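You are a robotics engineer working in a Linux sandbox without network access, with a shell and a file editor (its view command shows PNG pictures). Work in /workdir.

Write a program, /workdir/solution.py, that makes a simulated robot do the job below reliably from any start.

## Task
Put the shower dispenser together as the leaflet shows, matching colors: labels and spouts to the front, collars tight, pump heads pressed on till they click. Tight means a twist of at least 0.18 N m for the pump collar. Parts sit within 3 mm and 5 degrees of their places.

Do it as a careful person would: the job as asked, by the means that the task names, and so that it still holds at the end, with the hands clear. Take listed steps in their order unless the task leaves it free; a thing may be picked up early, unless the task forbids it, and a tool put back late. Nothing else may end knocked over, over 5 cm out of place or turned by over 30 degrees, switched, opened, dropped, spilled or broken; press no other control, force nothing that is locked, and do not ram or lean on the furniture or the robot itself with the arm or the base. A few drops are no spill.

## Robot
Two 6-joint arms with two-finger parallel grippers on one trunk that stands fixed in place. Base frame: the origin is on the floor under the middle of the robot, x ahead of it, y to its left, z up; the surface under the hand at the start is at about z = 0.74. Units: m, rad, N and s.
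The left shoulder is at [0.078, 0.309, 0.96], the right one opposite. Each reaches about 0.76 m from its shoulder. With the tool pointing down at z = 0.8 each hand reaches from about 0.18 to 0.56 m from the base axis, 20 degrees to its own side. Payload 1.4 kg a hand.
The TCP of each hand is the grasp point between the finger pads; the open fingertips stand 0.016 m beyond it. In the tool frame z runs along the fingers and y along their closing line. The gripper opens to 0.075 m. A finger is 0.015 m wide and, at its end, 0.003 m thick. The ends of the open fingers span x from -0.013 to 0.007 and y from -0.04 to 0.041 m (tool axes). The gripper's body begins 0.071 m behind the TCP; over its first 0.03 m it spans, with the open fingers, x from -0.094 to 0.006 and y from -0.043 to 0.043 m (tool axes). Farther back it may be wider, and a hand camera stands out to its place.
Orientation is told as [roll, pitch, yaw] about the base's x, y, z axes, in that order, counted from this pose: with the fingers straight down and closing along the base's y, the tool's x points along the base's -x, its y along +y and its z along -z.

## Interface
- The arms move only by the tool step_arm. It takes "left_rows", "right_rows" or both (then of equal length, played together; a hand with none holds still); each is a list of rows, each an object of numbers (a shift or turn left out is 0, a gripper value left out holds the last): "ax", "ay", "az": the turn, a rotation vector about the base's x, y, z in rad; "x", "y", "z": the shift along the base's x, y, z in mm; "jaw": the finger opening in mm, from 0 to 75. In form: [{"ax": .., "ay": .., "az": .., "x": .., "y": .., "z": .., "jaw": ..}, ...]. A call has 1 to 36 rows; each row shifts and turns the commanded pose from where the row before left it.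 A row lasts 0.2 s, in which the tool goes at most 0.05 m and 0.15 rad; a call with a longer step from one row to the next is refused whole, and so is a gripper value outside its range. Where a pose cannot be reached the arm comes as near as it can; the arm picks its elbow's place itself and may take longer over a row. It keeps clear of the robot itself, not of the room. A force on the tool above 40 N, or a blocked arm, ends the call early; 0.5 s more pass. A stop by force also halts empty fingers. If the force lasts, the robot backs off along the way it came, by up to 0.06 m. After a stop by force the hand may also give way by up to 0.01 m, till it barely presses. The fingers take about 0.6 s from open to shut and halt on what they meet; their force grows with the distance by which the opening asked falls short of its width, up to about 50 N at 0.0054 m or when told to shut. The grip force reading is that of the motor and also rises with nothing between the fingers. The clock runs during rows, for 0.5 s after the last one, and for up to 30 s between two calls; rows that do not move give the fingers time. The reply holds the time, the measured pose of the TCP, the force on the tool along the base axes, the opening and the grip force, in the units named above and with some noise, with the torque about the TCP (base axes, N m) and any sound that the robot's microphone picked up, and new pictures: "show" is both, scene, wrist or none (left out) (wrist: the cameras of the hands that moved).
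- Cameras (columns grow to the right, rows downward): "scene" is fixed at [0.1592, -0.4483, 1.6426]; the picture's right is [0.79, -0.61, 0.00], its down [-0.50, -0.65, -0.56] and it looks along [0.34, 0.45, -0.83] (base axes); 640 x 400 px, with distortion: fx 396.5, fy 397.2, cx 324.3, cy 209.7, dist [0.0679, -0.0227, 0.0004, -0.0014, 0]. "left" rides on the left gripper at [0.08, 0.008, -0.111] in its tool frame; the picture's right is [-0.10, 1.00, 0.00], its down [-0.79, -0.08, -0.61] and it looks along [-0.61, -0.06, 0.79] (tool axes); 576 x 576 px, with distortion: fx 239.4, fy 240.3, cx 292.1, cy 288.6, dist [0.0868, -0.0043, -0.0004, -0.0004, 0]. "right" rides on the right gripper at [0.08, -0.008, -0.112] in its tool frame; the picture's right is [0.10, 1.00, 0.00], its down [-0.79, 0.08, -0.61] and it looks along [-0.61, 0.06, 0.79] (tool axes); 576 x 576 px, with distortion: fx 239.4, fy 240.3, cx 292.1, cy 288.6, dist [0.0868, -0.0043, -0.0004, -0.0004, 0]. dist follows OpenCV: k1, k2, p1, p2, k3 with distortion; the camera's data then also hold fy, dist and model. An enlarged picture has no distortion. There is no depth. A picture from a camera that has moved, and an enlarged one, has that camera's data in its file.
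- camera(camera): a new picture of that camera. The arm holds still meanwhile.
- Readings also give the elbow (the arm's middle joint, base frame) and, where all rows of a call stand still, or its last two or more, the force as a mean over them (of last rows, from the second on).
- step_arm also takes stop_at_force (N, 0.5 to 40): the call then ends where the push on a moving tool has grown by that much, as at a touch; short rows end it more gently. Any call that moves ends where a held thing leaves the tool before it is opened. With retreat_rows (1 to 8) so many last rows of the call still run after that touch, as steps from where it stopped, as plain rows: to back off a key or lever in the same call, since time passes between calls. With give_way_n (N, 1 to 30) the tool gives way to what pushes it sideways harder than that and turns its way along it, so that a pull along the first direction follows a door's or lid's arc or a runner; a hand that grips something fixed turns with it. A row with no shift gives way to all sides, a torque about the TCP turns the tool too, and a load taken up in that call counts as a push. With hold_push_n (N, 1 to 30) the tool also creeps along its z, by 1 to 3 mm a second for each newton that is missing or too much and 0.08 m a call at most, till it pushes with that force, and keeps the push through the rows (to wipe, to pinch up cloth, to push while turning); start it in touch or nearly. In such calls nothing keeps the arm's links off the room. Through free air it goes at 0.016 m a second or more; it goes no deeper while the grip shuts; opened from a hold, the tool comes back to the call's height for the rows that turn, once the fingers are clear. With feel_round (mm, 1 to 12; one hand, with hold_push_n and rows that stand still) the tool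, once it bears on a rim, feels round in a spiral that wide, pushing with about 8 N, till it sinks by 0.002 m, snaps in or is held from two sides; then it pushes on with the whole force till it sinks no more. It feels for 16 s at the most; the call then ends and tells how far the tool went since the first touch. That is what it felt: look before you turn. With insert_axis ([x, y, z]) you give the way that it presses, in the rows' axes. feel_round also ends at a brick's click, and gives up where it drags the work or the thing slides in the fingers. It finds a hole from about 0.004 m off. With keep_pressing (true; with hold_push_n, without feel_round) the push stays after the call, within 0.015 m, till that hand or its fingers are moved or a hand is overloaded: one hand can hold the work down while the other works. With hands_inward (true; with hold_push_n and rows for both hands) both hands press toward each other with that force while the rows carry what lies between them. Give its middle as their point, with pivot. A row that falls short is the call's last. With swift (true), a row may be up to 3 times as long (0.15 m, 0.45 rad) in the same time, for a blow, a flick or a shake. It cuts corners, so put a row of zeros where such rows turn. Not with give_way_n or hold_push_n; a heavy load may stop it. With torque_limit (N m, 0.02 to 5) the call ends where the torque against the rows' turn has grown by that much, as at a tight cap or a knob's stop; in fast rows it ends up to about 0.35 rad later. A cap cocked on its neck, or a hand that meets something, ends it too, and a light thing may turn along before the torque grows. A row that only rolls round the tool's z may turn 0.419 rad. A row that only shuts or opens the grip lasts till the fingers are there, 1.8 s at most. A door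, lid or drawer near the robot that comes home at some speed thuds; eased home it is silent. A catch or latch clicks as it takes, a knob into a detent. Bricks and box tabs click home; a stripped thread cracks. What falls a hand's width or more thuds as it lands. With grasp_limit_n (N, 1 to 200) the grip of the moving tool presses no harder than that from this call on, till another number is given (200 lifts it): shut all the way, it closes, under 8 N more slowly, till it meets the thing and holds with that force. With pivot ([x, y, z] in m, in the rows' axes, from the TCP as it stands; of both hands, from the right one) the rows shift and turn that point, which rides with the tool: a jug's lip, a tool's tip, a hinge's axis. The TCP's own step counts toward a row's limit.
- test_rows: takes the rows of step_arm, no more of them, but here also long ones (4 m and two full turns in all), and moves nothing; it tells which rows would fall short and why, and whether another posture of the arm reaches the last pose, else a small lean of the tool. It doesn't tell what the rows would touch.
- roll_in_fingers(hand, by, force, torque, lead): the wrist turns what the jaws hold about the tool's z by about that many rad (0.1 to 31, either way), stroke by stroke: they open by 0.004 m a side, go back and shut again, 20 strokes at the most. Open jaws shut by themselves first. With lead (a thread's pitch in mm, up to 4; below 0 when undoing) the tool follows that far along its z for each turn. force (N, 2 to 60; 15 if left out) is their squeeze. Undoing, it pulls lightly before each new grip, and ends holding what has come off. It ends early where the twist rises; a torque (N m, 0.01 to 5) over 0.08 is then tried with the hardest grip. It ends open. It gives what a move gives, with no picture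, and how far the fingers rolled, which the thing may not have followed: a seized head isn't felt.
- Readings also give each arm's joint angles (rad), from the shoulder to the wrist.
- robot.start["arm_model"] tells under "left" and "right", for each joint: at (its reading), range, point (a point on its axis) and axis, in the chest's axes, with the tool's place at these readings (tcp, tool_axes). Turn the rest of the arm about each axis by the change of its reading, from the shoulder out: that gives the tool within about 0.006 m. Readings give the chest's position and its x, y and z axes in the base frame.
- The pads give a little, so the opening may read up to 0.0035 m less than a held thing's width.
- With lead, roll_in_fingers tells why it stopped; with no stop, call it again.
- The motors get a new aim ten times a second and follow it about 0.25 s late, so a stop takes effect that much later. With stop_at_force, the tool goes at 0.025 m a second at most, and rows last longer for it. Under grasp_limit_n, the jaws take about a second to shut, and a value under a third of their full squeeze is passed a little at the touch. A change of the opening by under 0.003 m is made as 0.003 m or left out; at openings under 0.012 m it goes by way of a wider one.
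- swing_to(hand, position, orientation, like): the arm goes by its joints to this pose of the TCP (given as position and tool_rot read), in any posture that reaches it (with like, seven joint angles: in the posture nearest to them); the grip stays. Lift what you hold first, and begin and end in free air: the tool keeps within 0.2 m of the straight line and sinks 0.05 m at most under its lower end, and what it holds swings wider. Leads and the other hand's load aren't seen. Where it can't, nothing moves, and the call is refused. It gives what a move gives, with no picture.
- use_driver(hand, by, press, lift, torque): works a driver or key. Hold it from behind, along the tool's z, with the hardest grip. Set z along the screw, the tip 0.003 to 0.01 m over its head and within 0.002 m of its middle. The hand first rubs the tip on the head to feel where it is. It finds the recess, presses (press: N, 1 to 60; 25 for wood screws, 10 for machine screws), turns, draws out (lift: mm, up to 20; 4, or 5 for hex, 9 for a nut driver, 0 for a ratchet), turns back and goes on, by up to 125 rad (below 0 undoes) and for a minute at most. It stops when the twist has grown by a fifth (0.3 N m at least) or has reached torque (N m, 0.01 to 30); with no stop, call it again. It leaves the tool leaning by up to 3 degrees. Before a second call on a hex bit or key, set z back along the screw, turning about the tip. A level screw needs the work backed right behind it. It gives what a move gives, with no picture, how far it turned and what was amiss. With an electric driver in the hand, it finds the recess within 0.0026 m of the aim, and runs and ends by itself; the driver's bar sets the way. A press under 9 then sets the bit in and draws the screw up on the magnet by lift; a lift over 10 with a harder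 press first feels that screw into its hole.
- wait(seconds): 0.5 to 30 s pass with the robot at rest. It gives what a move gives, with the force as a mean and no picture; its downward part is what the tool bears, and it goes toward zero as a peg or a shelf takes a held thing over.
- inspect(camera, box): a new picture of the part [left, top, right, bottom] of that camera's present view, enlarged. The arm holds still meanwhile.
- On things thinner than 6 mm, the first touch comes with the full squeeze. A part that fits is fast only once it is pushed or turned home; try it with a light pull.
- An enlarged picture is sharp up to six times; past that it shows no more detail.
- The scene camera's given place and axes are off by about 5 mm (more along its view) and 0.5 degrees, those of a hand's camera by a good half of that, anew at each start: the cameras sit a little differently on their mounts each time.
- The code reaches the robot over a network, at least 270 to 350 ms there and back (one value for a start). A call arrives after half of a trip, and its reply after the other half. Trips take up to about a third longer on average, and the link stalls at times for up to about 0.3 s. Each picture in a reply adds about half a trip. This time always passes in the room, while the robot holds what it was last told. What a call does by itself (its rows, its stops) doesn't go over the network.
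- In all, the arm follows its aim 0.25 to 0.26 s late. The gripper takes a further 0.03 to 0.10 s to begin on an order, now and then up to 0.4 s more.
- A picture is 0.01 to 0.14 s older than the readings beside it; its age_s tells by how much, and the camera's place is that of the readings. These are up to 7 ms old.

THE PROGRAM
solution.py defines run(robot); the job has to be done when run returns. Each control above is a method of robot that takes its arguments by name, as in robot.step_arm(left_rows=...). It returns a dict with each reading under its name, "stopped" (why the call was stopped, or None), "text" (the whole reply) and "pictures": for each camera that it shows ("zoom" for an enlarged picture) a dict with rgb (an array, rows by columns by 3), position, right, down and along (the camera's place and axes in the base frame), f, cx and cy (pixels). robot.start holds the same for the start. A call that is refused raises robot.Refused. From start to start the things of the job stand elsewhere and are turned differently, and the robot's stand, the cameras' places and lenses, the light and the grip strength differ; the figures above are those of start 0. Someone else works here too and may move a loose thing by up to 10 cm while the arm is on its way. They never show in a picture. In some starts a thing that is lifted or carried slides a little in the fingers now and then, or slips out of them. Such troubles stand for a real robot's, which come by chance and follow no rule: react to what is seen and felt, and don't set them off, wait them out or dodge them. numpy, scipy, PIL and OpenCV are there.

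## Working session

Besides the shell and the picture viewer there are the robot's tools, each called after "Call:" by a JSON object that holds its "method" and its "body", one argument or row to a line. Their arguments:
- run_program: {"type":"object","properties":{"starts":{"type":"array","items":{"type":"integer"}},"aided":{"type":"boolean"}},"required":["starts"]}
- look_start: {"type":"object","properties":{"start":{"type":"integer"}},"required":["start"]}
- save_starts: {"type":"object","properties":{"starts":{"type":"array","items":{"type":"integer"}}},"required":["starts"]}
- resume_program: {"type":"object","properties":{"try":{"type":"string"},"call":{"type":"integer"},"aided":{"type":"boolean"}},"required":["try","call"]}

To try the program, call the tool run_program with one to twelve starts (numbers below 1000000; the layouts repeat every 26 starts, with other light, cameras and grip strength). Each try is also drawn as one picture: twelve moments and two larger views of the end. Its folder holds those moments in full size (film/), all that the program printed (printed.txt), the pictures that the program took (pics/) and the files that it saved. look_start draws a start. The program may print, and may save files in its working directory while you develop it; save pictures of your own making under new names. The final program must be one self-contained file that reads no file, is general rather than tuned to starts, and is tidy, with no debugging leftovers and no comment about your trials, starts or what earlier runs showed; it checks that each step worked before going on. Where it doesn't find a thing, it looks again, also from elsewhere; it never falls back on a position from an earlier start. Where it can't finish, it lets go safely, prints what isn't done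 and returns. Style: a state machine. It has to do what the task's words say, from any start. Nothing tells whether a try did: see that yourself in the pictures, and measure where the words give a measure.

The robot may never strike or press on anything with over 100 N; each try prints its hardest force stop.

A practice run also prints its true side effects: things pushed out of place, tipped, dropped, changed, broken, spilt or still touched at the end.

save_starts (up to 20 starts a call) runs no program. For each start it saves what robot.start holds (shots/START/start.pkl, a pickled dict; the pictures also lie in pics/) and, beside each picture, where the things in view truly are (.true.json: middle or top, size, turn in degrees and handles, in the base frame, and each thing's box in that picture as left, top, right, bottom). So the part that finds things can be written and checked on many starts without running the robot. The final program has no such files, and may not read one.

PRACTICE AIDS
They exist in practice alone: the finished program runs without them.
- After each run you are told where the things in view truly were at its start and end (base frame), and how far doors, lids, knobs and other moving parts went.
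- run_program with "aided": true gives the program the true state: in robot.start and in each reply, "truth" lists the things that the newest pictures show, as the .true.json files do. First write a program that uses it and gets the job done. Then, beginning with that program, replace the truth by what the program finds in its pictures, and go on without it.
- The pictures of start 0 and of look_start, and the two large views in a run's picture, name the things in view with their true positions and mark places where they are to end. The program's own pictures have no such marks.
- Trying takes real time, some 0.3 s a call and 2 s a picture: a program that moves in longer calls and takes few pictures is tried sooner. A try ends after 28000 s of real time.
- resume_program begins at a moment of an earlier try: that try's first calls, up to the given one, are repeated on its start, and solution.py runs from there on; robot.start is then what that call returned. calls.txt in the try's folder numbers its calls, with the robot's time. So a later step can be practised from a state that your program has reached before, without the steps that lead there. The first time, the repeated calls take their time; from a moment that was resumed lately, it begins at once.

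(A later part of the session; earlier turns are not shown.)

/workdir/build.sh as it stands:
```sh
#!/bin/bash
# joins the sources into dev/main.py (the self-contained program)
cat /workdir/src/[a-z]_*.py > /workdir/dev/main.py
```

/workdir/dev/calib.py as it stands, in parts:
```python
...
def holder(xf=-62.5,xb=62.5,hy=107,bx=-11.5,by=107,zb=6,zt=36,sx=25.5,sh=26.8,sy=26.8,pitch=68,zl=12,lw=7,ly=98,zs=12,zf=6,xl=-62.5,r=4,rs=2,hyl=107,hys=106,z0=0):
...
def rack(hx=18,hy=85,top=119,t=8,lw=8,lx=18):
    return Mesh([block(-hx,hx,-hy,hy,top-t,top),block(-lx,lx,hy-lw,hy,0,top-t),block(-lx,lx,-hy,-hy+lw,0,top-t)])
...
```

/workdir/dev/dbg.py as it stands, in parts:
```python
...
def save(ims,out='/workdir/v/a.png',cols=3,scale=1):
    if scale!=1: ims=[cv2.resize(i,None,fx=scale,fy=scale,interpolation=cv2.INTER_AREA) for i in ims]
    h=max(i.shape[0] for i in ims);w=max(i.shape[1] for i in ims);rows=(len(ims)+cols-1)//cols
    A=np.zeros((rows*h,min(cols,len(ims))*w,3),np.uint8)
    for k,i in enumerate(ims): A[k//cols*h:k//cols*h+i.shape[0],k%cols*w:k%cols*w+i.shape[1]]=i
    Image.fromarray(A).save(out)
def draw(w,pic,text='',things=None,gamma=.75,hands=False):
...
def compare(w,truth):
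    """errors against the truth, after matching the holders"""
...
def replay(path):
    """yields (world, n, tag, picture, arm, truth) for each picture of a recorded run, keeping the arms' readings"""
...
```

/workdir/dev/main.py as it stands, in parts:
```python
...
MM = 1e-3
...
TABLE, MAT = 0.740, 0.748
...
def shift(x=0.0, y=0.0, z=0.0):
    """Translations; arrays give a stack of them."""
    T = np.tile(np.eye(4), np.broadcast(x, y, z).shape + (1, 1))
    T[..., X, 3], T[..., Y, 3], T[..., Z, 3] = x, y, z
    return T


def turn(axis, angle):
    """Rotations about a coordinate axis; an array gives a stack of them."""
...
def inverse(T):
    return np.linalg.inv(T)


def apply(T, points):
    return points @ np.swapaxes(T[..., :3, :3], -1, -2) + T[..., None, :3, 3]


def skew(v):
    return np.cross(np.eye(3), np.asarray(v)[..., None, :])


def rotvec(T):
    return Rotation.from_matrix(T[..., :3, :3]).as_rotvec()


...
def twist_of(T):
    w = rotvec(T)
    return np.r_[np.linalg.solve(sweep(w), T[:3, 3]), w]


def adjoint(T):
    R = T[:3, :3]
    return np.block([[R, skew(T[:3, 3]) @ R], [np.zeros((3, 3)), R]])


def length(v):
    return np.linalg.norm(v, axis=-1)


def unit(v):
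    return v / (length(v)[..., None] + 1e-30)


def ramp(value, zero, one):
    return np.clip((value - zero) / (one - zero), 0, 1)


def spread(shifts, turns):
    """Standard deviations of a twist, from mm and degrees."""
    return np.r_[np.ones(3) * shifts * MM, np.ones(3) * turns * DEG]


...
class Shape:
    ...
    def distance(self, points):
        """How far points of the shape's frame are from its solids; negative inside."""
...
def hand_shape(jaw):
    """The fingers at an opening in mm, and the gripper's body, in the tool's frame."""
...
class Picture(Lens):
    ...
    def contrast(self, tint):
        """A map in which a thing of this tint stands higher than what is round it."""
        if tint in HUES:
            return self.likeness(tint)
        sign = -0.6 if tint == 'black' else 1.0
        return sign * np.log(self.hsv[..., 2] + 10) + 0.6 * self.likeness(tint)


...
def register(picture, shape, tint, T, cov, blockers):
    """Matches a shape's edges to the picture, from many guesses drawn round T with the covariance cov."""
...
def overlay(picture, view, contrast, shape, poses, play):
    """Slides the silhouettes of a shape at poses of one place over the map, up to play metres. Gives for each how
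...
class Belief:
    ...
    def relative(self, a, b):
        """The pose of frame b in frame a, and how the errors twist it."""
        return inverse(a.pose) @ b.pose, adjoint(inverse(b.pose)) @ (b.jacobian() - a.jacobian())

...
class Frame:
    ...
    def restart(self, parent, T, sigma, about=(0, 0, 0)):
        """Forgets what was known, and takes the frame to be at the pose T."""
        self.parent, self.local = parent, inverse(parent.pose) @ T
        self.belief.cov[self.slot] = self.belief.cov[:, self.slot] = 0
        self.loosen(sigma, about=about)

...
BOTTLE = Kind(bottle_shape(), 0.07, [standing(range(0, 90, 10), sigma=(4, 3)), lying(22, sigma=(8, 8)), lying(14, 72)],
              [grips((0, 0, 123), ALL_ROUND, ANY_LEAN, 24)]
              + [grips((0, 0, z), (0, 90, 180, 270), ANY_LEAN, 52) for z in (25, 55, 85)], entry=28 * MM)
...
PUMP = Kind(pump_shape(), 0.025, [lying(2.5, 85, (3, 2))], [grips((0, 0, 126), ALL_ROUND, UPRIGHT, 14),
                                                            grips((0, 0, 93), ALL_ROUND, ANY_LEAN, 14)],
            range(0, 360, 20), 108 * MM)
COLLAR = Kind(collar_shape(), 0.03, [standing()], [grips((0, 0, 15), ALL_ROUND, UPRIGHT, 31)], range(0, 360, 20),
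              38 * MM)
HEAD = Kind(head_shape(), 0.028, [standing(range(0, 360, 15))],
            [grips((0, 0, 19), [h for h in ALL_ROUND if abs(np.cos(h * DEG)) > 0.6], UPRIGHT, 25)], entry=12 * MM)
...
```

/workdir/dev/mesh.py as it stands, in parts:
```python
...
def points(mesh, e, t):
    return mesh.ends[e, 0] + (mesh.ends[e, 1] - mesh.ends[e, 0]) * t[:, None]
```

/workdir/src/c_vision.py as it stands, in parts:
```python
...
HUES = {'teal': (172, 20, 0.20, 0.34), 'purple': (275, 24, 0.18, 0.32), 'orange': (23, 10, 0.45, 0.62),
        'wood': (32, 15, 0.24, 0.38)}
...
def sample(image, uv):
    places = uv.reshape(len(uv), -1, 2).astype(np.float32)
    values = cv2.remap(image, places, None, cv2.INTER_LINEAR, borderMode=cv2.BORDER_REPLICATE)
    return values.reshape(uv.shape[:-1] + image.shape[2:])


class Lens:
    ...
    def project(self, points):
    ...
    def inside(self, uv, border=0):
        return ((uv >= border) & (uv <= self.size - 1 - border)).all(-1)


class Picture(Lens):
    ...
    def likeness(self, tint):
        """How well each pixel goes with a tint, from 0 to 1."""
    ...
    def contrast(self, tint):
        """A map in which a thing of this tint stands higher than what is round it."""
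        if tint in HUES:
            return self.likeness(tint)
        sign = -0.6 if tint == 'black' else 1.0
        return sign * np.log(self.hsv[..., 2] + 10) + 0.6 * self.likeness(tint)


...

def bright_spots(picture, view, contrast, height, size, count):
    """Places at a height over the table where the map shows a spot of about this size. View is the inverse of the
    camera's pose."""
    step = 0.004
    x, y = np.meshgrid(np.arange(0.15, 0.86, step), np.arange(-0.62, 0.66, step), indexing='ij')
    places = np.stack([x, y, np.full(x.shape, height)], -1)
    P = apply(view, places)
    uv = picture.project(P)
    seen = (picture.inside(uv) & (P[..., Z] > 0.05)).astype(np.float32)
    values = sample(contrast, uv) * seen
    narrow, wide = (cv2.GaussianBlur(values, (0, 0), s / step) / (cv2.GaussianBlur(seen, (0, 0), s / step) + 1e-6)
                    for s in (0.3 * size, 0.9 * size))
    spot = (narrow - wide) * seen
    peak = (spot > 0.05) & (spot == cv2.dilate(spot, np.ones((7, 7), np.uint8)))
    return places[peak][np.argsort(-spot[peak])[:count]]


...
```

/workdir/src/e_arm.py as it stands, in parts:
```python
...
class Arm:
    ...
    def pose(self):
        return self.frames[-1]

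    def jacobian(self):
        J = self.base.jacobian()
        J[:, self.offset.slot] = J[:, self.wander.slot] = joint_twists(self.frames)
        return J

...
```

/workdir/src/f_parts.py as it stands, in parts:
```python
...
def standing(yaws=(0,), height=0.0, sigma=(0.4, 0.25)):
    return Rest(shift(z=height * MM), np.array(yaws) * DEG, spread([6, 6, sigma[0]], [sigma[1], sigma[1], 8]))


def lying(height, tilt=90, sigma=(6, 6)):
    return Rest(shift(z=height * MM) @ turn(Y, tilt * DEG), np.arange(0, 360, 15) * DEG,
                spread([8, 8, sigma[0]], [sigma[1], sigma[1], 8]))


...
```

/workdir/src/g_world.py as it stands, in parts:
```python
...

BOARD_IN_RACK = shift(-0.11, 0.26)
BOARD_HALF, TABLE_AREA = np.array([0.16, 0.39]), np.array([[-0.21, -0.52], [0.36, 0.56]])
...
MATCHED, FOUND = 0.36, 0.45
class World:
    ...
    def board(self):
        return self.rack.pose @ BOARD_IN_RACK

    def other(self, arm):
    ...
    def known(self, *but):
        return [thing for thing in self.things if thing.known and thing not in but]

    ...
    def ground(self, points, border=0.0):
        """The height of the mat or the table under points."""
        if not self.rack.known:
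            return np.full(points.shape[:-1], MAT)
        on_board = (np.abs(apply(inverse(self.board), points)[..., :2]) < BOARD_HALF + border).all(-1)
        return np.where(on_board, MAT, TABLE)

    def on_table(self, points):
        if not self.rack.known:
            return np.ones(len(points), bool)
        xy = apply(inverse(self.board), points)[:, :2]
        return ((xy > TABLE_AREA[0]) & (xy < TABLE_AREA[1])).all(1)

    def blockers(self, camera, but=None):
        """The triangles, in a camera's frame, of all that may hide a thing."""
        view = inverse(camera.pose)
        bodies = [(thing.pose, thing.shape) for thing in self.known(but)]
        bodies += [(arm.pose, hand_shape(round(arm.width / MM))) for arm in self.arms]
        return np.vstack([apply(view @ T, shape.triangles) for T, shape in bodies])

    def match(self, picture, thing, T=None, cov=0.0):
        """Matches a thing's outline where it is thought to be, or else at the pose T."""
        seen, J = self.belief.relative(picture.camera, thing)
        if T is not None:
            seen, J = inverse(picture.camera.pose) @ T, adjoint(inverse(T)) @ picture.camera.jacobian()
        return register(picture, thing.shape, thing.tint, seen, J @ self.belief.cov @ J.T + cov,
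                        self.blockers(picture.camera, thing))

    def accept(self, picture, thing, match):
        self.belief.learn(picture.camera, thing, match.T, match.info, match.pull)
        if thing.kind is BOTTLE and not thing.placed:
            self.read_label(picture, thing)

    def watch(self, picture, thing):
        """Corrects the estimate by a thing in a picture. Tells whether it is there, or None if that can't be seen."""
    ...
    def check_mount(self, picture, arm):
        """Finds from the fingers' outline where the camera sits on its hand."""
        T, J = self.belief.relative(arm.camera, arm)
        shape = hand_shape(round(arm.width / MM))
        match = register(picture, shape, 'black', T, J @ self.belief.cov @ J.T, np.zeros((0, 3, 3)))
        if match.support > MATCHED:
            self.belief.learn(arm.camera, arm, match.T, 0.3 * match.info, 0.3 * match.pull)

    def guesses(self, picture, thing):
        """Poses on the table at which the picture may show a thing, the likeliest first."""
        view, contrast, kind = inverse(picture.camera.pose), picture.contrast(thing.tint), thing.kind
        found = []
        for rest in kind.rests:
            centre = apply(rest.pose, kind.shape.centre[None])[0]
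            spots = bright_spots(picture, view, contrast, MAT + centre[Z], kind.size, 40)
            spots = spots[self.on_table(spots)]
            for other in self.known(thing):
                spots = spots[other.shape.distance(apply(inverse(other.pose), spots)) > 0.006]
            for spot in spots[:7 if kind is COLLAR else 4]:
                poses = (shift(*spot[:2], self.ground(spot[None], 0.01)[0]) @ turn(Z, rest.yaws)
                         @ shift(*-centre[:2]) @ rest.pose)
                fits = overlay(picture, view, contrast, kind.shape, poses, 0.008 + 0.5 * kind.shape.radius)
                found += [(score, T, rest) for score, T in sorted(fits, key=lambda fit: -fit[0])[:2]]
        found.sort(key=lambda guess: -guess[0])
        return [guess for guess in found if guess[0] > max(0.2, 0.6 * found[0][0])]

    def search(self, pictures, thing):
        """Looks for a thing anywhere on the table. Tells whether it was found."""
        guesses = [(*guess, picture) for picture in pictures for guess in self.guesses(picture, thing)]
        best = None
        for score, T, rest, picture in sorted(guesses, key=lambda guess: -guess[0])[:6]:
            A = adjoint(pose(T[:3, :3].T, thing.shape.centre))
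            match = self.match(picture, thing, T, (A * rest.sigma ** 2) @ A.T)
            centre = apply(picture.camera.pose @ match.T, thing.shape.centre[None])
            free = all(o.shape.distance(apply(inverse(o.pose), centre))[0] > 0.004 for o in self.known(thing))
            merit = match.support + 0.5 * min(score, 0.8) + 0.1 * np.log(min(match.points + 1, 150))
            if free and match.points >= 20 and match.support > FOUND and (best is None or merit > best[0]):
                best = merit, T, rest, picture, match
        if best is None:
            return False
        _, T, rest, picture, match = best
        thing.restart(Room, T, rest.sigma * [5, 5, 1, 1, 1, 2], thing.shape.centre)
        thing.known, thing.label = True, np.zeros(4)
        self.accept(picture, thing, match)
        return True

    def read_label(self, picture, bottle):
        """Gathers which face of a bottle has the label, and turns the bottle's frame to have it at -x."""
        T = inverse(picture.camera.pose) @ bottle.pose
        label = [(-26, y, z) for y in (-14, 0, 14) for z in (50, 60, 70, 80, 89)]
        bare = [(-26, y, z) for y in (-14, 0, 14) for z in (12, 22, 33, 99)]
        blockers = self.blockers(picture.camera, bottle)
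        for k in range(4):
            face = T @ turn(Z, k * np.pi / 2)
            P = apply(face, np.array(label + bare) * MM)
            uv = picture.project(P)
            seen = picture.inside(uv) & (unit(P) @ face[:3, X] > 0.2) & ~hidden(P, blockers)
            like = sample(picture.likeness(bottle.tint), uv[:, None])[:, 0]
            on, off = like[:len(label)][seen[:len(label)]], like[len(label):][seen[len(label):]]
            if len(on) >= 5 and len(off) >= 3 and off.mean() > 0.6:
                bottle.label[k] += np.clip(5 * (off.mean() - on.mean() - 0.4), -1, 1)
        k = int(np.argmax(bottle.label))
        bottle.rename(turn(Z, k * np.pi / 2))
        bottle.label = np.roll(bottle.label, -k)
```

View /workdir/v/a.png

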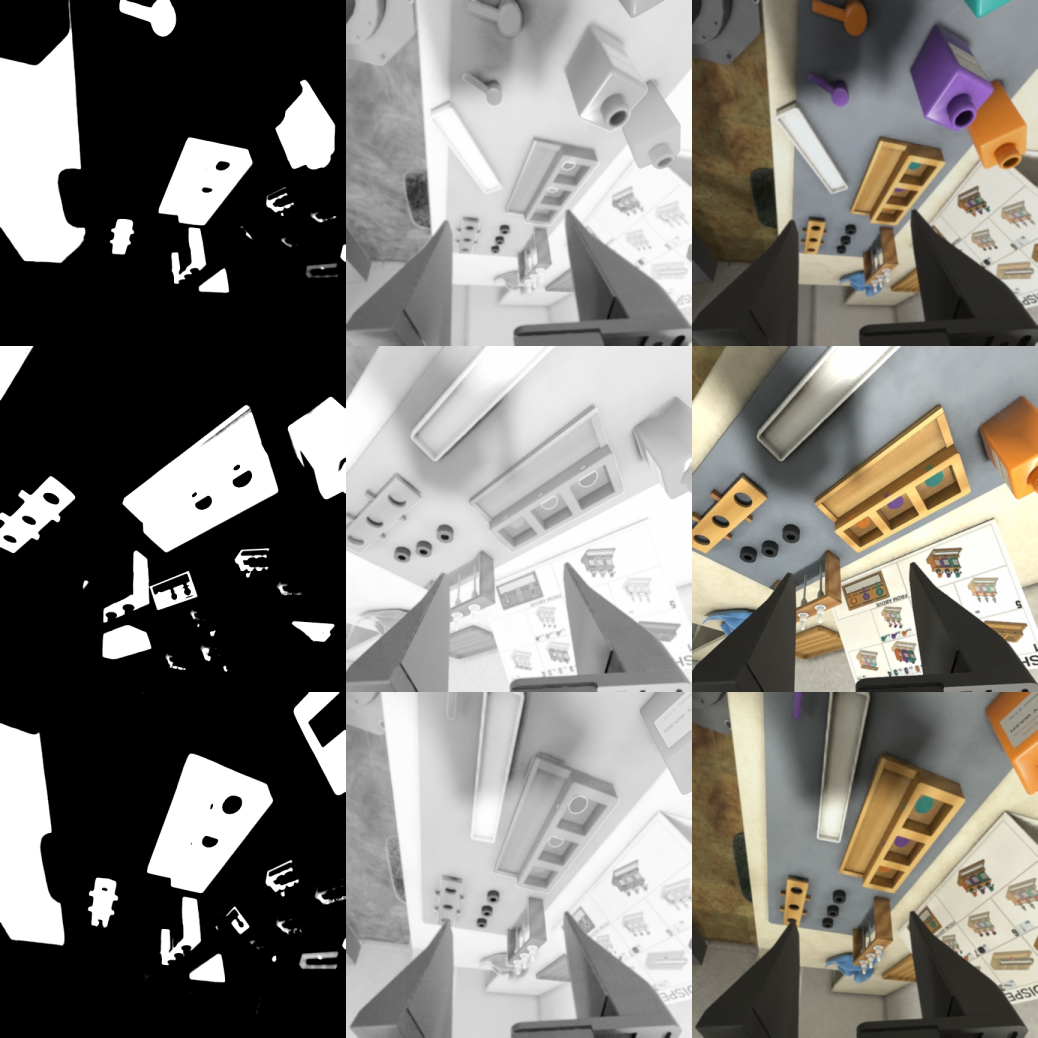

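```bash
cd /workdir; python3 - <<'EOF'
p='/workdir/src/g_world.py';s=open(p).read()
a=s.index("    def match(self");b=s.index("    def accept")
s=s[:a]+'''    def match(self, picture, thing):
        """Matches a thing's outline where it is thought to be."""
        T, J = self.belief.relative(picture.camera, thing)
        return register(picture, thing.shape, thing.tint, T, J @ self.belief.cov @ J.T,
                        self.blockers(picture.camera, thing))

    def match_guess(self, picture, thing, T, rest):
        """Matches a thing's outline from a guessed pose, of which only the place in the picture is sure."""
        seen, J = inverse(picture.camera.pose) @ T, adjoint(inverse(T)) @ picture.camera.jacobian()
        A = adjoint(pose(T[:3, :3].T, thing.shape.centre))
        cov = J @ self.belief.cov @ J.T + (A * rest.sigma ** 2) @ A.T + 1e-12 * np.eye(6)
        across = skew(unit(apply(seen, thing.shape.centre[None])[0])) @ seen[:3, :3]
        H = np.c_[across, -across @ skew(thing.shape.centre)] / (0.002 + 0.04 * thing.shape.radius)
        return register(picture, thing.shape, thing.tint, seen, np.linalg.inv(np.linalg.inv(cov) + H.T @ H),
                        self.blockers(picture.camera, thing))

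'''+s[b:]
a=s.index("    def search(self");b=s.index("    def read_label")
s=s[:a]+'''    def candidates(self, pictures, thing):
        guesses = [(*guess, picture) for picture in pictures for guess in self.guesses(picture, thing)]
        for _, T, rest, picture in sorted(guesses, key=lambda guess: -guess[0])[:8]:
            match = self.match_guess(picture, thing, T, rest)
            view, there = inverse(picture.camera.pose), picture.camera.pose @ match.T
            score = overlay(picture, view, picture.contrast(thing.tint), thing.shape, there[None], 0.0)[0][0]
            centre = apply(there, thing.shape.centre[None])
            if all(o.shape.distance(apply(inverse(o.pose), centre))[0] > 0.004 for o in self.known(thing)):
                yield score, T, rest, picture, match

    def search(self, pictures, thing):
        """Looks for a thing anywhere on the table. Tells whether it was found."""
        found = [c for c in self.candidates(pictures, thing) if c[4].points >= 20 and c[4].support > FOUND]
        if not found:
            return False
        _, T, rest, picture, match = max(found, key=lambda c: c[0] + c[4].support)
        thing.restart(Room, T, rest.sigma, thing.shape.centre)
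        thing.known, thing.label = True, np.zeros(4)
        self.accept(picture, thing, match)
        return True

'''+s[b:]
open(p,'w').write(s)
p='/workdir/src/f_parts.py';s=open(p).read()
s=s.replace("spread([6, 6, sigma[0]], [sigma[1], sigma[1], 8]))","spread([60, 60, sigma[0]], [sigma[1], sigma[1], 8]))").replace("spread([8, 8, sigma[0]]","spread([60, 60, sigma[0]]")
open(p,'w').write(s)
EOF
./build.sh; cat > t.py <<'EOF'
from dev.dbg import *
S=(26,27,28,29,32,36,37,38,30,31,34,35)
for s in S:
    print(s,end=' ')
    for w,n,tag,p,a,truth in replay(f'runs/011_start{s}/rec.pkl'):
        if tag=='mount': w.check_mount(p,a);continue
        if tag=='first':
            C=sorted(w.candidates([p],w.holder),key=lambda c:-c[0]-c[4].support)
            print(' '.join('%.2f/%.2f'%(c[0],c[4].support) for c in C[:4]),end=' | ')
    print()
EOF
time python3 t.py
```

```text
26 0.50/0.40 0.49/0.39 0.42/0.13 0.33/0.21 | 0.64/0.42 0.64/0.42 0.64/0.39 0.61/0.36 | 
27 0.92/0.69 0.92/0.68 0.54/0.14 0.52/0.14 | 0.63/0.36 0.58/0.37 | 
28 0.63/0.41 0.62/0.40 0.32/0.13 0.31/0.08 | 0.90/0.65 0.89/0.65 0.53/0.41 | 
29 0.94/0.72 0.93/0.71 | 0.94/0.65 0.94/0.65 0.94/0.65 0.67/0.44 | 
32 0.59/0.37 0.50/0.39 0.45/0.24 0.48/0.17 | 0.94/0.67 0.94/0.67 0.94/0.67 0.94/0.67 | 
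36 0.67/0.60 0.66/0.60 0.58/0.25 0.55/0.25 | 0.64/0.43 0.55/0.36 0.42/0.20 0.41/0.19 | 
37 0.87/0.71 0.87/0.71 0.58/0.34 0.59/0.31 | 0.74/0.53 0.74/0.52 | 
38 0.90/0.72 0.60/0.37 0.52/0.34 0.46/0.37 | 0.85/0.63 0.86/0.62 0.82/0.61 0.51/0.36 | 
30 0.94/0.72 0.93/0.71 | 
31 0.93/0.73 0.93/0.73 | 
34 0.94/0.72 0.94/0.72 0.58/0.31 0.56/0.29 | 
35 0.94/0.67 0.63/0.38 0.35/0.13 0.32/0.16 | 
real	0m9.279s
user	0m14.821s
sys	0m0.196s
```

```bash
cd /workdir; cat > t.py <<'EOF'
from dev.dbg import *
ims=[]
for s in (26,28,36):
    for w,n,tag,p,a,truth in replay(f'runs/011_start{s}/rec.pkl'):
        if tag=='mount': w.check_mount(p,a);print(twist_of(inverse(a.eye)@a.camera.local)*[1e3,1e3,1e3,57,57,57]);continue
        if tag=='first':
            C=sorted(w.candidates([p],w.holder),key=lambda c:-c[0]-c[4].support);c=C[0]
            w.holder.local=p.camera.pose@c[4].T;ims.append(draw(w,p,s,[w.holder],gamma=1));print(w.holder.pose[:3,3],np.degrees(rotvec(w.holder.pose)),c[1][:3,3],[t['centre'] for t in truth if 'holder' in t['name']])
save(ims,cols=3,scale=.75)
EOF
time python3 t.py
```

```text
[-0.88 -0.67  3.7   0.02 -0.01 -0.03]
[-0.62 -1.05  0.56  0.02 -0.02 -0.02]
[ 0.6  -0.1   0.76] [-2.2  -0.67  0.61] [ 0.6  -0.08  0.75] [[0.593, -0.02, 0.766]]
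[ 0.61 -0.    0.76] [-1.47 -2.62 -3.29] [0.61 0.02 0.75] [[0.593, -0.02, 0.766]]
[ 0.13 -0.46  1.51  0.01 -0.01 -0.09]
[ 0.75 -1.38 -3.31  0.04  0.01  0.04]
[0.51 0.08 0.77] [-0.93 -4.09  2.8 ] [0.51 0.08 0.75] [[0.492, 0.13, 0.766]]
[0.49 0.14 0.76] [ 2.32  0.18 -1.39] [0.49 0.16 0.75] [[0.492, 0.13, 0.766]]
[-0.96 -1.44 -2.27  0.06 -0.03 -0.07]
[-4.3  -1.58 -1.1   0.07 -0.1   0.  ]
[ 0.51 -0.03  0.76] [-1.54 -3.5   0.67] [ 0.51 -0.06  0.75] [[0.493, -0.02, 0.766]]
[0.5  0.   0.75] [ 0.11 -2.44  1.14] [0.5  0.02 0.75] [[0.493, -0.02, 0.766]]
real	0m3.993s
user	0m6.325s
sys	0m0.137s
```

View /workdir/v/a.png

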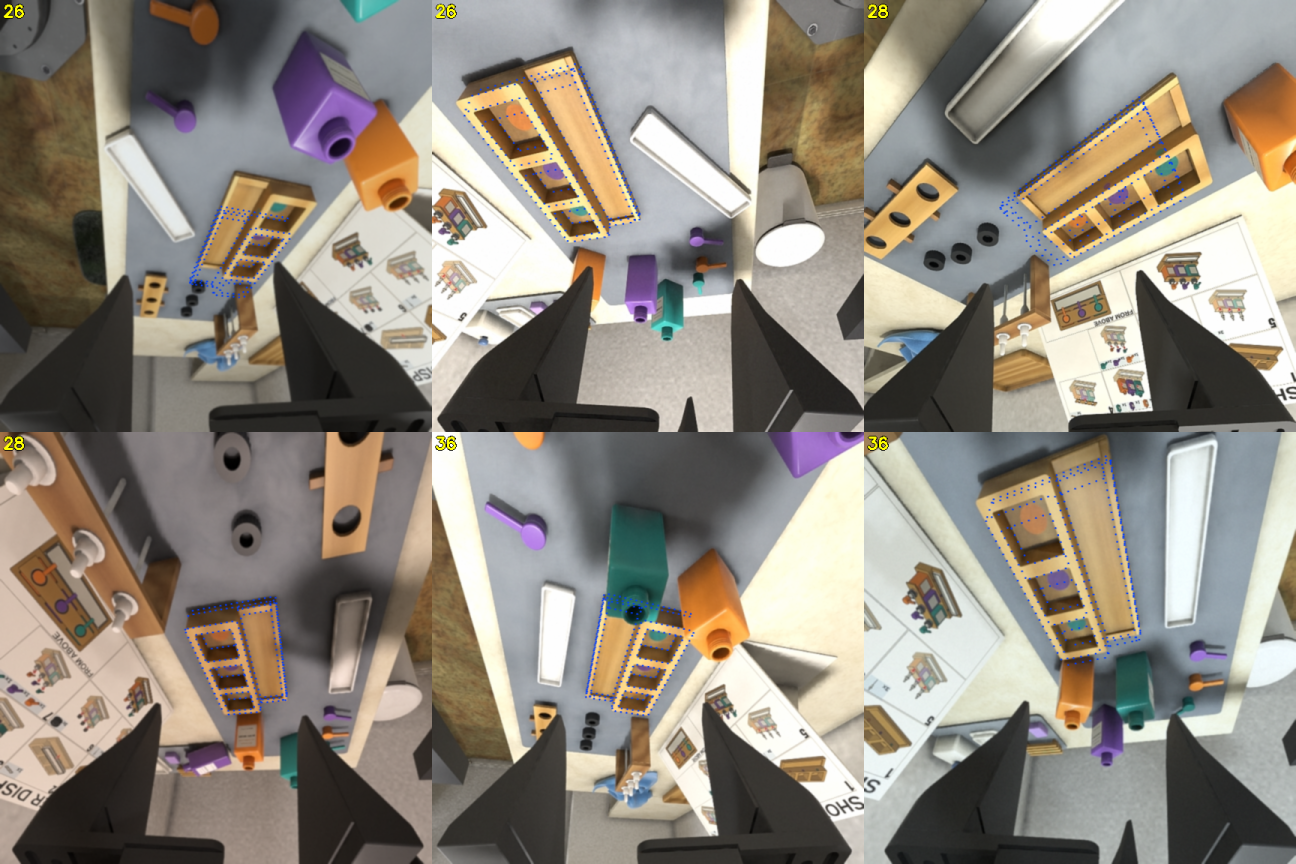

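```bash
cd /workdir; python3 - <<'EOF'
p='/workdir/src/c_vision.py';s=open(p).read()
a=s.index("def bright_spots")
s=s[:a]+'''class Chart:
    """A picture as seen from above: how much it shows of a tint on level planes, and where it shows anything."""

    def __init__(self, picture, tint, bodies, allowed):
        self.picture, self.allowed, self.eye = picture, allowed, picture.camera.pose[:3, 3]
        self.view = inverse(picture.camera.pose)
        free = np.ones(picture.rgb.shape[:2], np.uint8)
        for T, shape in bodies:
            for P in (apply(self.view @ T, piece) for piece in shape.pieces):
                if P[:, Z].min() > 0.02:
                    cv2.fillConvexPoly(free, cv2.convexHull(np.int32(np.clip(picture.project(P), -9999, 9999))), 0)
        self.maps = np.dstack([picture.contrast(tint), cv2.erode(free, np.ones((5, 5), np.uint8))]).astype(np.float32)

    def plane(self, xs, ys, height):
        places = np.stack([*np.meshgrid(xs, ys), np.full((len(ys), len(xs)), height)], -1)
        P = apply(self.view, places)
        uv = self.picture.project(P)
        values, free = cv2.split(sample(self.maps, uv))
        seen = free * (self.picture.inside(uv) & (P[..., Z] > 0.05) & self.allowed(places))
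        return places, values * seen, seen

    def spots(self, height, size, count):
        """The places at a height where there is a spot of about this size."""
        step = 0.004
        places, values, seen = self.plane(np.arange(0.15, 0.86, step), np.arange(-0.62, 0.66, step), height)
        narrow, wide = (cv2.GaussianBlur(values, (0, 0), s / step) / (cv2.GaussianBlur(seen, (0, 0), s / step) + 0.02)
                        for s in (0.3 * size, 0.9 * size))
        spot = (narrow - wide) * seen
        peak = (spot > 0.05) & (spot == cv2.dilate(spot, np.ones((7, 7), np.uint8)))
        return places[peak][np.argsort(-spot[peak])[:count]]

    def overlay(self, shape, poses, play):
        """Slides the silhouettes of a shape at poses of one place by up to play metres. Gives for each how well it
        stands out where it does so best, and the pose that has it there."""
        centre = apply(poses, shape.centre[None]).mean((0, 1))
        rays = [apply(poses, piece) - self.eye for piece in shape.pieces]
        flat = [(self.eye - centre + r * (centre[Z] - self.eye[Z]) / np.minimum(r[..., Z:], -0.03))[..., :2] for r in rays]
        rim = min(0.25 * shape.radius, 0.008)
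        half, cell = 40, (max(np.abs(f).max() for f in flat) + rim) / 40
        slack = int(play / cell)
        steps = np.arange(-half - slack, half + slack + 1) * cell
        _, values, seen = self.plane(centre[X] + steps, centre[Y] + steps, centre[Z])
        band = cv2.getStructuringElement(cv2.MORPH_ELLIPSE, (2 * max(1, round(rim / cell)) + 1,) * 2)
        found = []
        for k, T in enumerate(poses):
            mask = np.zeros((2 * half + 1,) * 2, np.float32)
            for corners in flat:
                cv2.fillConvexPoly(mask, cv2.convexHull(np.int32((corners[k] / cell + half) * 16)), 1, shift=4)
            inner, inner_seen, outer, outer_seen = (cv2.matchTemplate(image, part / max(part.sum(), 1), cv2.TM_CCORR)
                                                    for part in (mask, cv2.dilate(mask, band) - mask)
                                                    for image in (values, seen))
            score = inner / (inner_seen + 1e-3) - outer / (outer_seen + 1e-3)
            _, best, _, place = cv2.minMaxLoc(score * ramp(inner_seen, 0.25, 1) ** 0.4 * ramp(outer_seen, 0.2, 0.5))
            found.append((best, shift(*(np.array(place) - slack) * cell) @ T))
        return found


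'''
s=s.replace('''        sign = -0.6 if tint == 'black' else 1.0
        return sign * np.log(self.hsv[..., 2] + 10) + 0.6 * self.likeness(tint)''','''        light = np.log(self.rgb + 10)
        if tint == 'black':
            return self.likeness(tint) - light.mean(2)
        return self.likeness(tint) + light.mean(2) + 2 * np.clip(light[..., 0] - light[..., 2], -0.3, 0.25)''')
open(p,'w').write(s)
p='/workdir/src/g_world.py';s=open(p).read()
a=s.index("    def guesses(self");b=s.index("    def search")
s=s[:a]+'''    def guesses(self, chart, kind):
        """Poses on the table at which a chart may show a kind of thing, the likeliest first."""
        found = []
        for rest in kind.rests:
            centre = apply(rest.pose, kind.shape.centre[None])[0]
            for spot in chart.spots(MAT + centre[Z], kind.size, 5):
                poses = (shift(*spot[:2], self.ground(spot[None], 0.01)[0]) @ turn(Z, rest.yaws)
                         @ shift(*-centre[:2]) @ rest.pose)
                fits = chart.overlay(kind.shape, poses, 0.008 + 0.7 * kind.shape.radius)
                found += [(score, T, rest) for score, T in sorted(fits, key=lambda fit: -fit[0])[:2]]
        found.sort(key=lambda guess: -guess[0])
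        return [guess for guess in found[:6] if guess[0] > max(0.3, 0.6 * found[0][0])]

    def candidates(self, picture, thing):
        def allowed(places):
            return self.on_table(places) if thing.tint in HUES else self.ground(places, -0.006) == MAT

        chart = Chart(picture, thing.tint, self.bodies(thing), allowed)
        for _, T, rest in self.guesses(chart, thing.kind):
            match = self.match_guess(picture, thing, T, rest)
            there = picture.camera.pose @ match.T
            centre = apply(there, thing.shape.centre[None])
            if all(o.shape.distance(apply(inverse(o.pose), centre))[0] > 0.004 for o in self.known(thing)):
                yield chart.overlay(thing.shape, there[None], 0.0)[0][0], T, rest, match

'''+s[b:]
s=s.replace("def search(self, pictures, thing)","def search(self, picture, thing)").replace("self.candidates(pictures, thing) if c[4].points >= 20 and c[4].support > FOUND","self.candidates(picture, thing) if c[3].points >= 20 and c[3].support > FOUND").replace("_, T, rest, picture, match = max(found, key=lambda c: c[0] + c[4].support)","_, T, rest, match = max(found, key=lambda c: c[0] + c[3].support)")
a=s.index("    def on_table");b=s.index("    def match(")
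s=s[:a]+'''    def on_table(self, points):
        if not self.rack.known:
            return np.ones(points.shape[:-1], bool)
        xy = apply(inverse(self.board), points)[..., :2]
        return ((xy > TABLE_AREA[0]) & (xy < TABLE_AREA[1])).all(-1)

    def bodies(self, but=None):
        """The poses and shapes of all that may hide a thing."""
        return ([(thing.pose, thing.shape) for thing in self.known(but)]
                + [(arm.pose, hand_shape(round(arm.width / MM))) for arm in self.arms])

    def blockers(self, camera, but=None):
        view = inverse(camera.pose)
        return np.vstack([apply(view @ T, shape.triangles) for T, shape in self.bodies(but)])

'''+s[b:]
open(p,'w').write(s)
EOF
./build.sh; cat > t.py <<'EOF'
from dev.dbg import *
S=(26,27,28,29,32,36,37,38,30,31,34,35)
for s in S:
    print(s,end=' ')
    for w,n,tag,p,a,truth in replay(f'runs/011_start{s}/rec.pkl'):
        if tag=='mount': w.check_mount(p,a);continue
        if tag=='first':
            C=sorted(w.candidates(p,w.holder),key=lambda c:-c[0]-c[3].support)
            print(' '.join('%.2f/%.2f'%(c[0],c[3].support) for c in C[:4]),end=' | ')
    print()
EOF
time python3 t.py
```

```text
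26 0.91/0.69 0.91/0.69 0.51/0.29 0.50/0.29 | 0.81/0.58 0.82/0.58 0.81/0.58 0.82/0.57 | 
27 0.92/0.70 0.93/0.68 0.48/0.24 0.47/0.22 | 0.93/0.68 0.93/0.68 | 
28 0.92/0.72 0.92/0.71 0.37/0.22 0.41/0.15 | 0.88/0.65 0.88/0.65 0.88/0.65 0.88/0.64 | 
29 0.93/0.73 0.93/0.72 | 0.91/0.65 0.91/0.65 0.91/0.65 0.90/0.65 | 
32 0.92/0.67 0.92/0.67 0.49/0.21 0.46/0.23 | 0.93/0.67 0.93/0.66 0.93/0.66 0.93/0.66 | 
36 0.75/0.60 0.75/0.60 0.75/0.59 0.59/0.26 | 0.79/0.63 0.79/0.63 | 
37 0.92/0.71 0.92/0.71 0.54/0.32 0.46/0.34 | 0.71/0.53 0.71/0.53 0.44/0.19 0.44/0.18 | 
38 0.92/0.72 0.92/0.72 0.46/0.36 | 0.84/0.63 0.84/0.63 0.83/0.63 0.83/0.62 | 
30 0.94/0.72 0.94/0.71 | 
31 0.94/0.73 0.94/0.73 0.46/0.20 0.40/0.15 | 
34 0.95/0.72 0.95/0.72 | 
35 0.94/0.67 0.94/0.67 | 
real	0m10.720s
user	0m15.874s
sys	0m0.179s
```

```bash
cd /workdir; python3 - <<'EOF'
p='/workdir/src/g_world.py';s=open(p).read()
s=s.replace("        return self.rack.pose @ BOARD_IN_RACK\n","        return self.rack.pose @ BOARD_IN_RACK if self.rack.known else self.holder.pose @ BOARD_IN_HOLDER\n")
s=s.replace("        if not self.rack.known:\n","        if not (self.rack.known or self.holder.known):\n")
s=s.replace("BOARD_IN_RACK = shift(-0.11, 0.26)","BOARD_IN_RACK, BOARD_IN_HOLDER = shift(-0.11, 0.26), shift(-0.045)")
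open(p,'w').write(s)
EOF
./build.sh; cat > t.py <<'EOF'
from dev.dbg import *
from collections import defaultdict
S=(26,27,28,29,32,36,37,38);stat=defaultdict(list);ims=[]
def right(w,th,P,truth):
    H=[t for t in truth if 'holder' in t['name']][0];G=shift(*H['centre'][:2],MAT)@turn(Z,np.radians(H['yaw']+90))@inverse(w.holder.pose)
    P=G@P;ce=apply(P,th.shape.centre[None])[0]
    if th is w.rack: return length(ce[:2]-np.array(H['centre'][:2])-[.065,-.26])<.025
    key=NAMES.get(th.name) or NAMES.get(th.name.split()[0]);c=[x for x in truth if key in x['name']];x=min(c,key=lambda x:length(ce-x['centre']))
    per={id(BOTTLE):90,id(HEAD):360}.get(id(th.kind),180)
    dy=0 if th.kind is COLLAR or x['tilt']>30 else (np.degrees(np.arctan2(P[1,0],P[0,0]))-90-x['yaw']+per/2)%per-per/2
    return length(ce-x['centre'])<.03 and abs(dy)<15 and abs(np.degrees(np.arccos(P[2,2]))-x['tilt'])<15
for s in S:
    for w,n,tag,p,a,truth in replay(f'runs/011_start{s}/rec.pkl'):
        if tag=='mount': w.check_mount(p,a);continue
        if tag=='first':
            w.watch(p,w.holder) if w.holder.known else w.search(p,w.holder);continue
        for th in w.known(): w.watch(p,th)
        for th in w.things:
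            if th.known or th.kind is PUMP: continue
            C=sorted([c for c in w.candidates(p,th) if c[3].points>=20],key=lambda c:-c[0]-c[3].support)
            ok=[right(w,th,p.camera.pose@c[3].T,truth) for c in C];key=th.name.split()[-1] if th.kind is not COLLAR else 'collar'
            if C: stat[key,ok[0]].append((C[0][0],C[0][3].support,C[0][3].points,s,n,any(ok)))
            if C and ok[0] and C[0][3].support>.4:
                _,T,rest,m=C[0];th.restart(Room,T,rest.sigma,th.shape.centre);th.known=True;w.accept(p,th,m)
        if tag[1]: ims.append(draw(w,p,f'{s} {n}'))
    print(s,fmt({k:v for k,v in compare(w,truth).items() if 'pump' not in k and (v is None or np.abs(v).max()>3)}))
for k in sorted(stat):
    v=sorted(stat[k],key=lambda x:(x[0]+x[1])*(1 if k[1] else -1))
    print(k,len(v),' '.join('%.2f/%.2f/%d@%d.%d%s'%(*x[:5],'*' if x[5] and not k[1] else '') for x in v[:7]))
save(ims[:12],cols=4,scale=.62)
EOF
time python3 t.py
```

```text
26 teal bottle 0.8 0.6 0.0 -89.9 0.4 | orange bottle 1.8 -0.4 -1.2 179.8 0.4
27 
28 teal bottle -1.9 0.4 2.1 179.7 0.3 | purple bottle 18.5 7.0 -13.2 0.0 7.4 | orange bottle -0.7 0.1 11.3 -0.2 0.2
29 
32 purple bottle 4.0 -1.0 -2.1 0.0 0.1
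36 trough --
37 teal bottle 4.8 4.4 -1.8 0.0 0.2 | purple bottle -1.0 -0.1 1.5 -89.9 0.6 | orange bottle 0.6 0.8 0.4 -180.0 0.6
38 teal bottle 3.2 0.1 1.1 -90.2 -3.2 | purple bottle 2.6 3.1 0.5 -80.8 2.3
('bottle', np.False_) 18 0.80/0.79/85@32.7 0.68/0.84/68@29.7 0.81/0.71/115@37.7 0.79/0.69/68@38.7 0.67/0.70/95@38.10* 0.53/0.70/80@26.7 0.74/0.45/74@26.7
('bottle', np.True_) 24 0.47/0.54/90@32.12 0.42/0.60/168@28.14 0.43/0.68/100@28.7 0.65/0.52/171@38.12 0.62/0.58/147@27.7 0.75/0.47/164@38.12 0.59/0.64/132@26.12
('collar', np.False_) 20 0.68/0.14/117@37.7 0.68/0.14/117@37.7 0.64/0.15/73@29.7 0.64/0.15/73@29.7 0.64/0.15/73@29.7 0.48/0.22/64@38.7 0.48/0.22/64@38.7
('collar', np.True_) 28 0.50/0.29/146@28.9 0.47/0.46/128@28.9 0.54/0.42/148@28.7 0.41/0.59/106@32.7 0.67/0.34/163@38.9 0.54/0.49/135@38.9 0.57/0.49/156@38.7
('head', np.False_) 9 0.62/0.63/43@29.7 0.68/0.44/60@38.7 0.52/0.36/40@38.10 0.45/0.37/51@37.7 0.43/0.30/57@37.10 0.51/0.19/42@38.9 0.45/0.19/52@32.7
('head', np.True_) 24 0.46/0.75/62@32.7 0.61/0.63/73@29.7 0.58/0.79/77@28.7 0.81/0.59/90@32.7 0.76/0.69/87@38.7 0.78/0.68/88@29.7 0.82/0.64/84@36.7
('rack', np.False_) 4 0.36/0.55/253@37.7 0.49/0.31/390@36.7 0.35/0.33/407@38.7 0.17/0.25/468@28.7
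('rack', np.True_) 8 0.51/0.48/487@36.9 0.56/0.57/501@27.9 0.58/0.56/475@29.9 0.59/0.57/488@26.9 0.62/0.60/349@38.9 0.61/0.61/306@28.9 0.63/0.62/326@37.9
('trough', np.False_) 9 0.64/0.18/302@26.7 0.48/0.23/303@37.7 0.47/0.22/294@27.9 0.46/0.20/349@29.7 0.39/0.23/310@29.9 0.35/0.24/286@26.9 0.18/0.33/263@36.9
('trough', np.True_) 7 0.48/0.42/346@26.10 0.53/0.40/360@29.10 0.70/0.49/416@38.7 0.62/0.58/261@37.9 0.63/0.66/342@27.10 0.78/0.58/356@32.7 1.03/0.61/430@28.7
('yoke', np.False_) 6 0.50/0.37/221@32.7 0.48/0.32/268@37.7 0.40/0.36/184@29.7 0.45/0.30/155@26.7 0.34/0.39/131@36.7 0.41/0.22/278@38.7
('yoke', np.True_) 8 0.61/0.58/382@36.9 0.67/0.67/377@26.9 0.76/0.67/627@37.9 0.72/0.71/377@27.9 0.79/0.68/626@38.9 0.73/0.74/383@29.9 0.77/0.74/327@28.9
real	1m25.042s
user	1m32.103s
sys	0m0.352s
```

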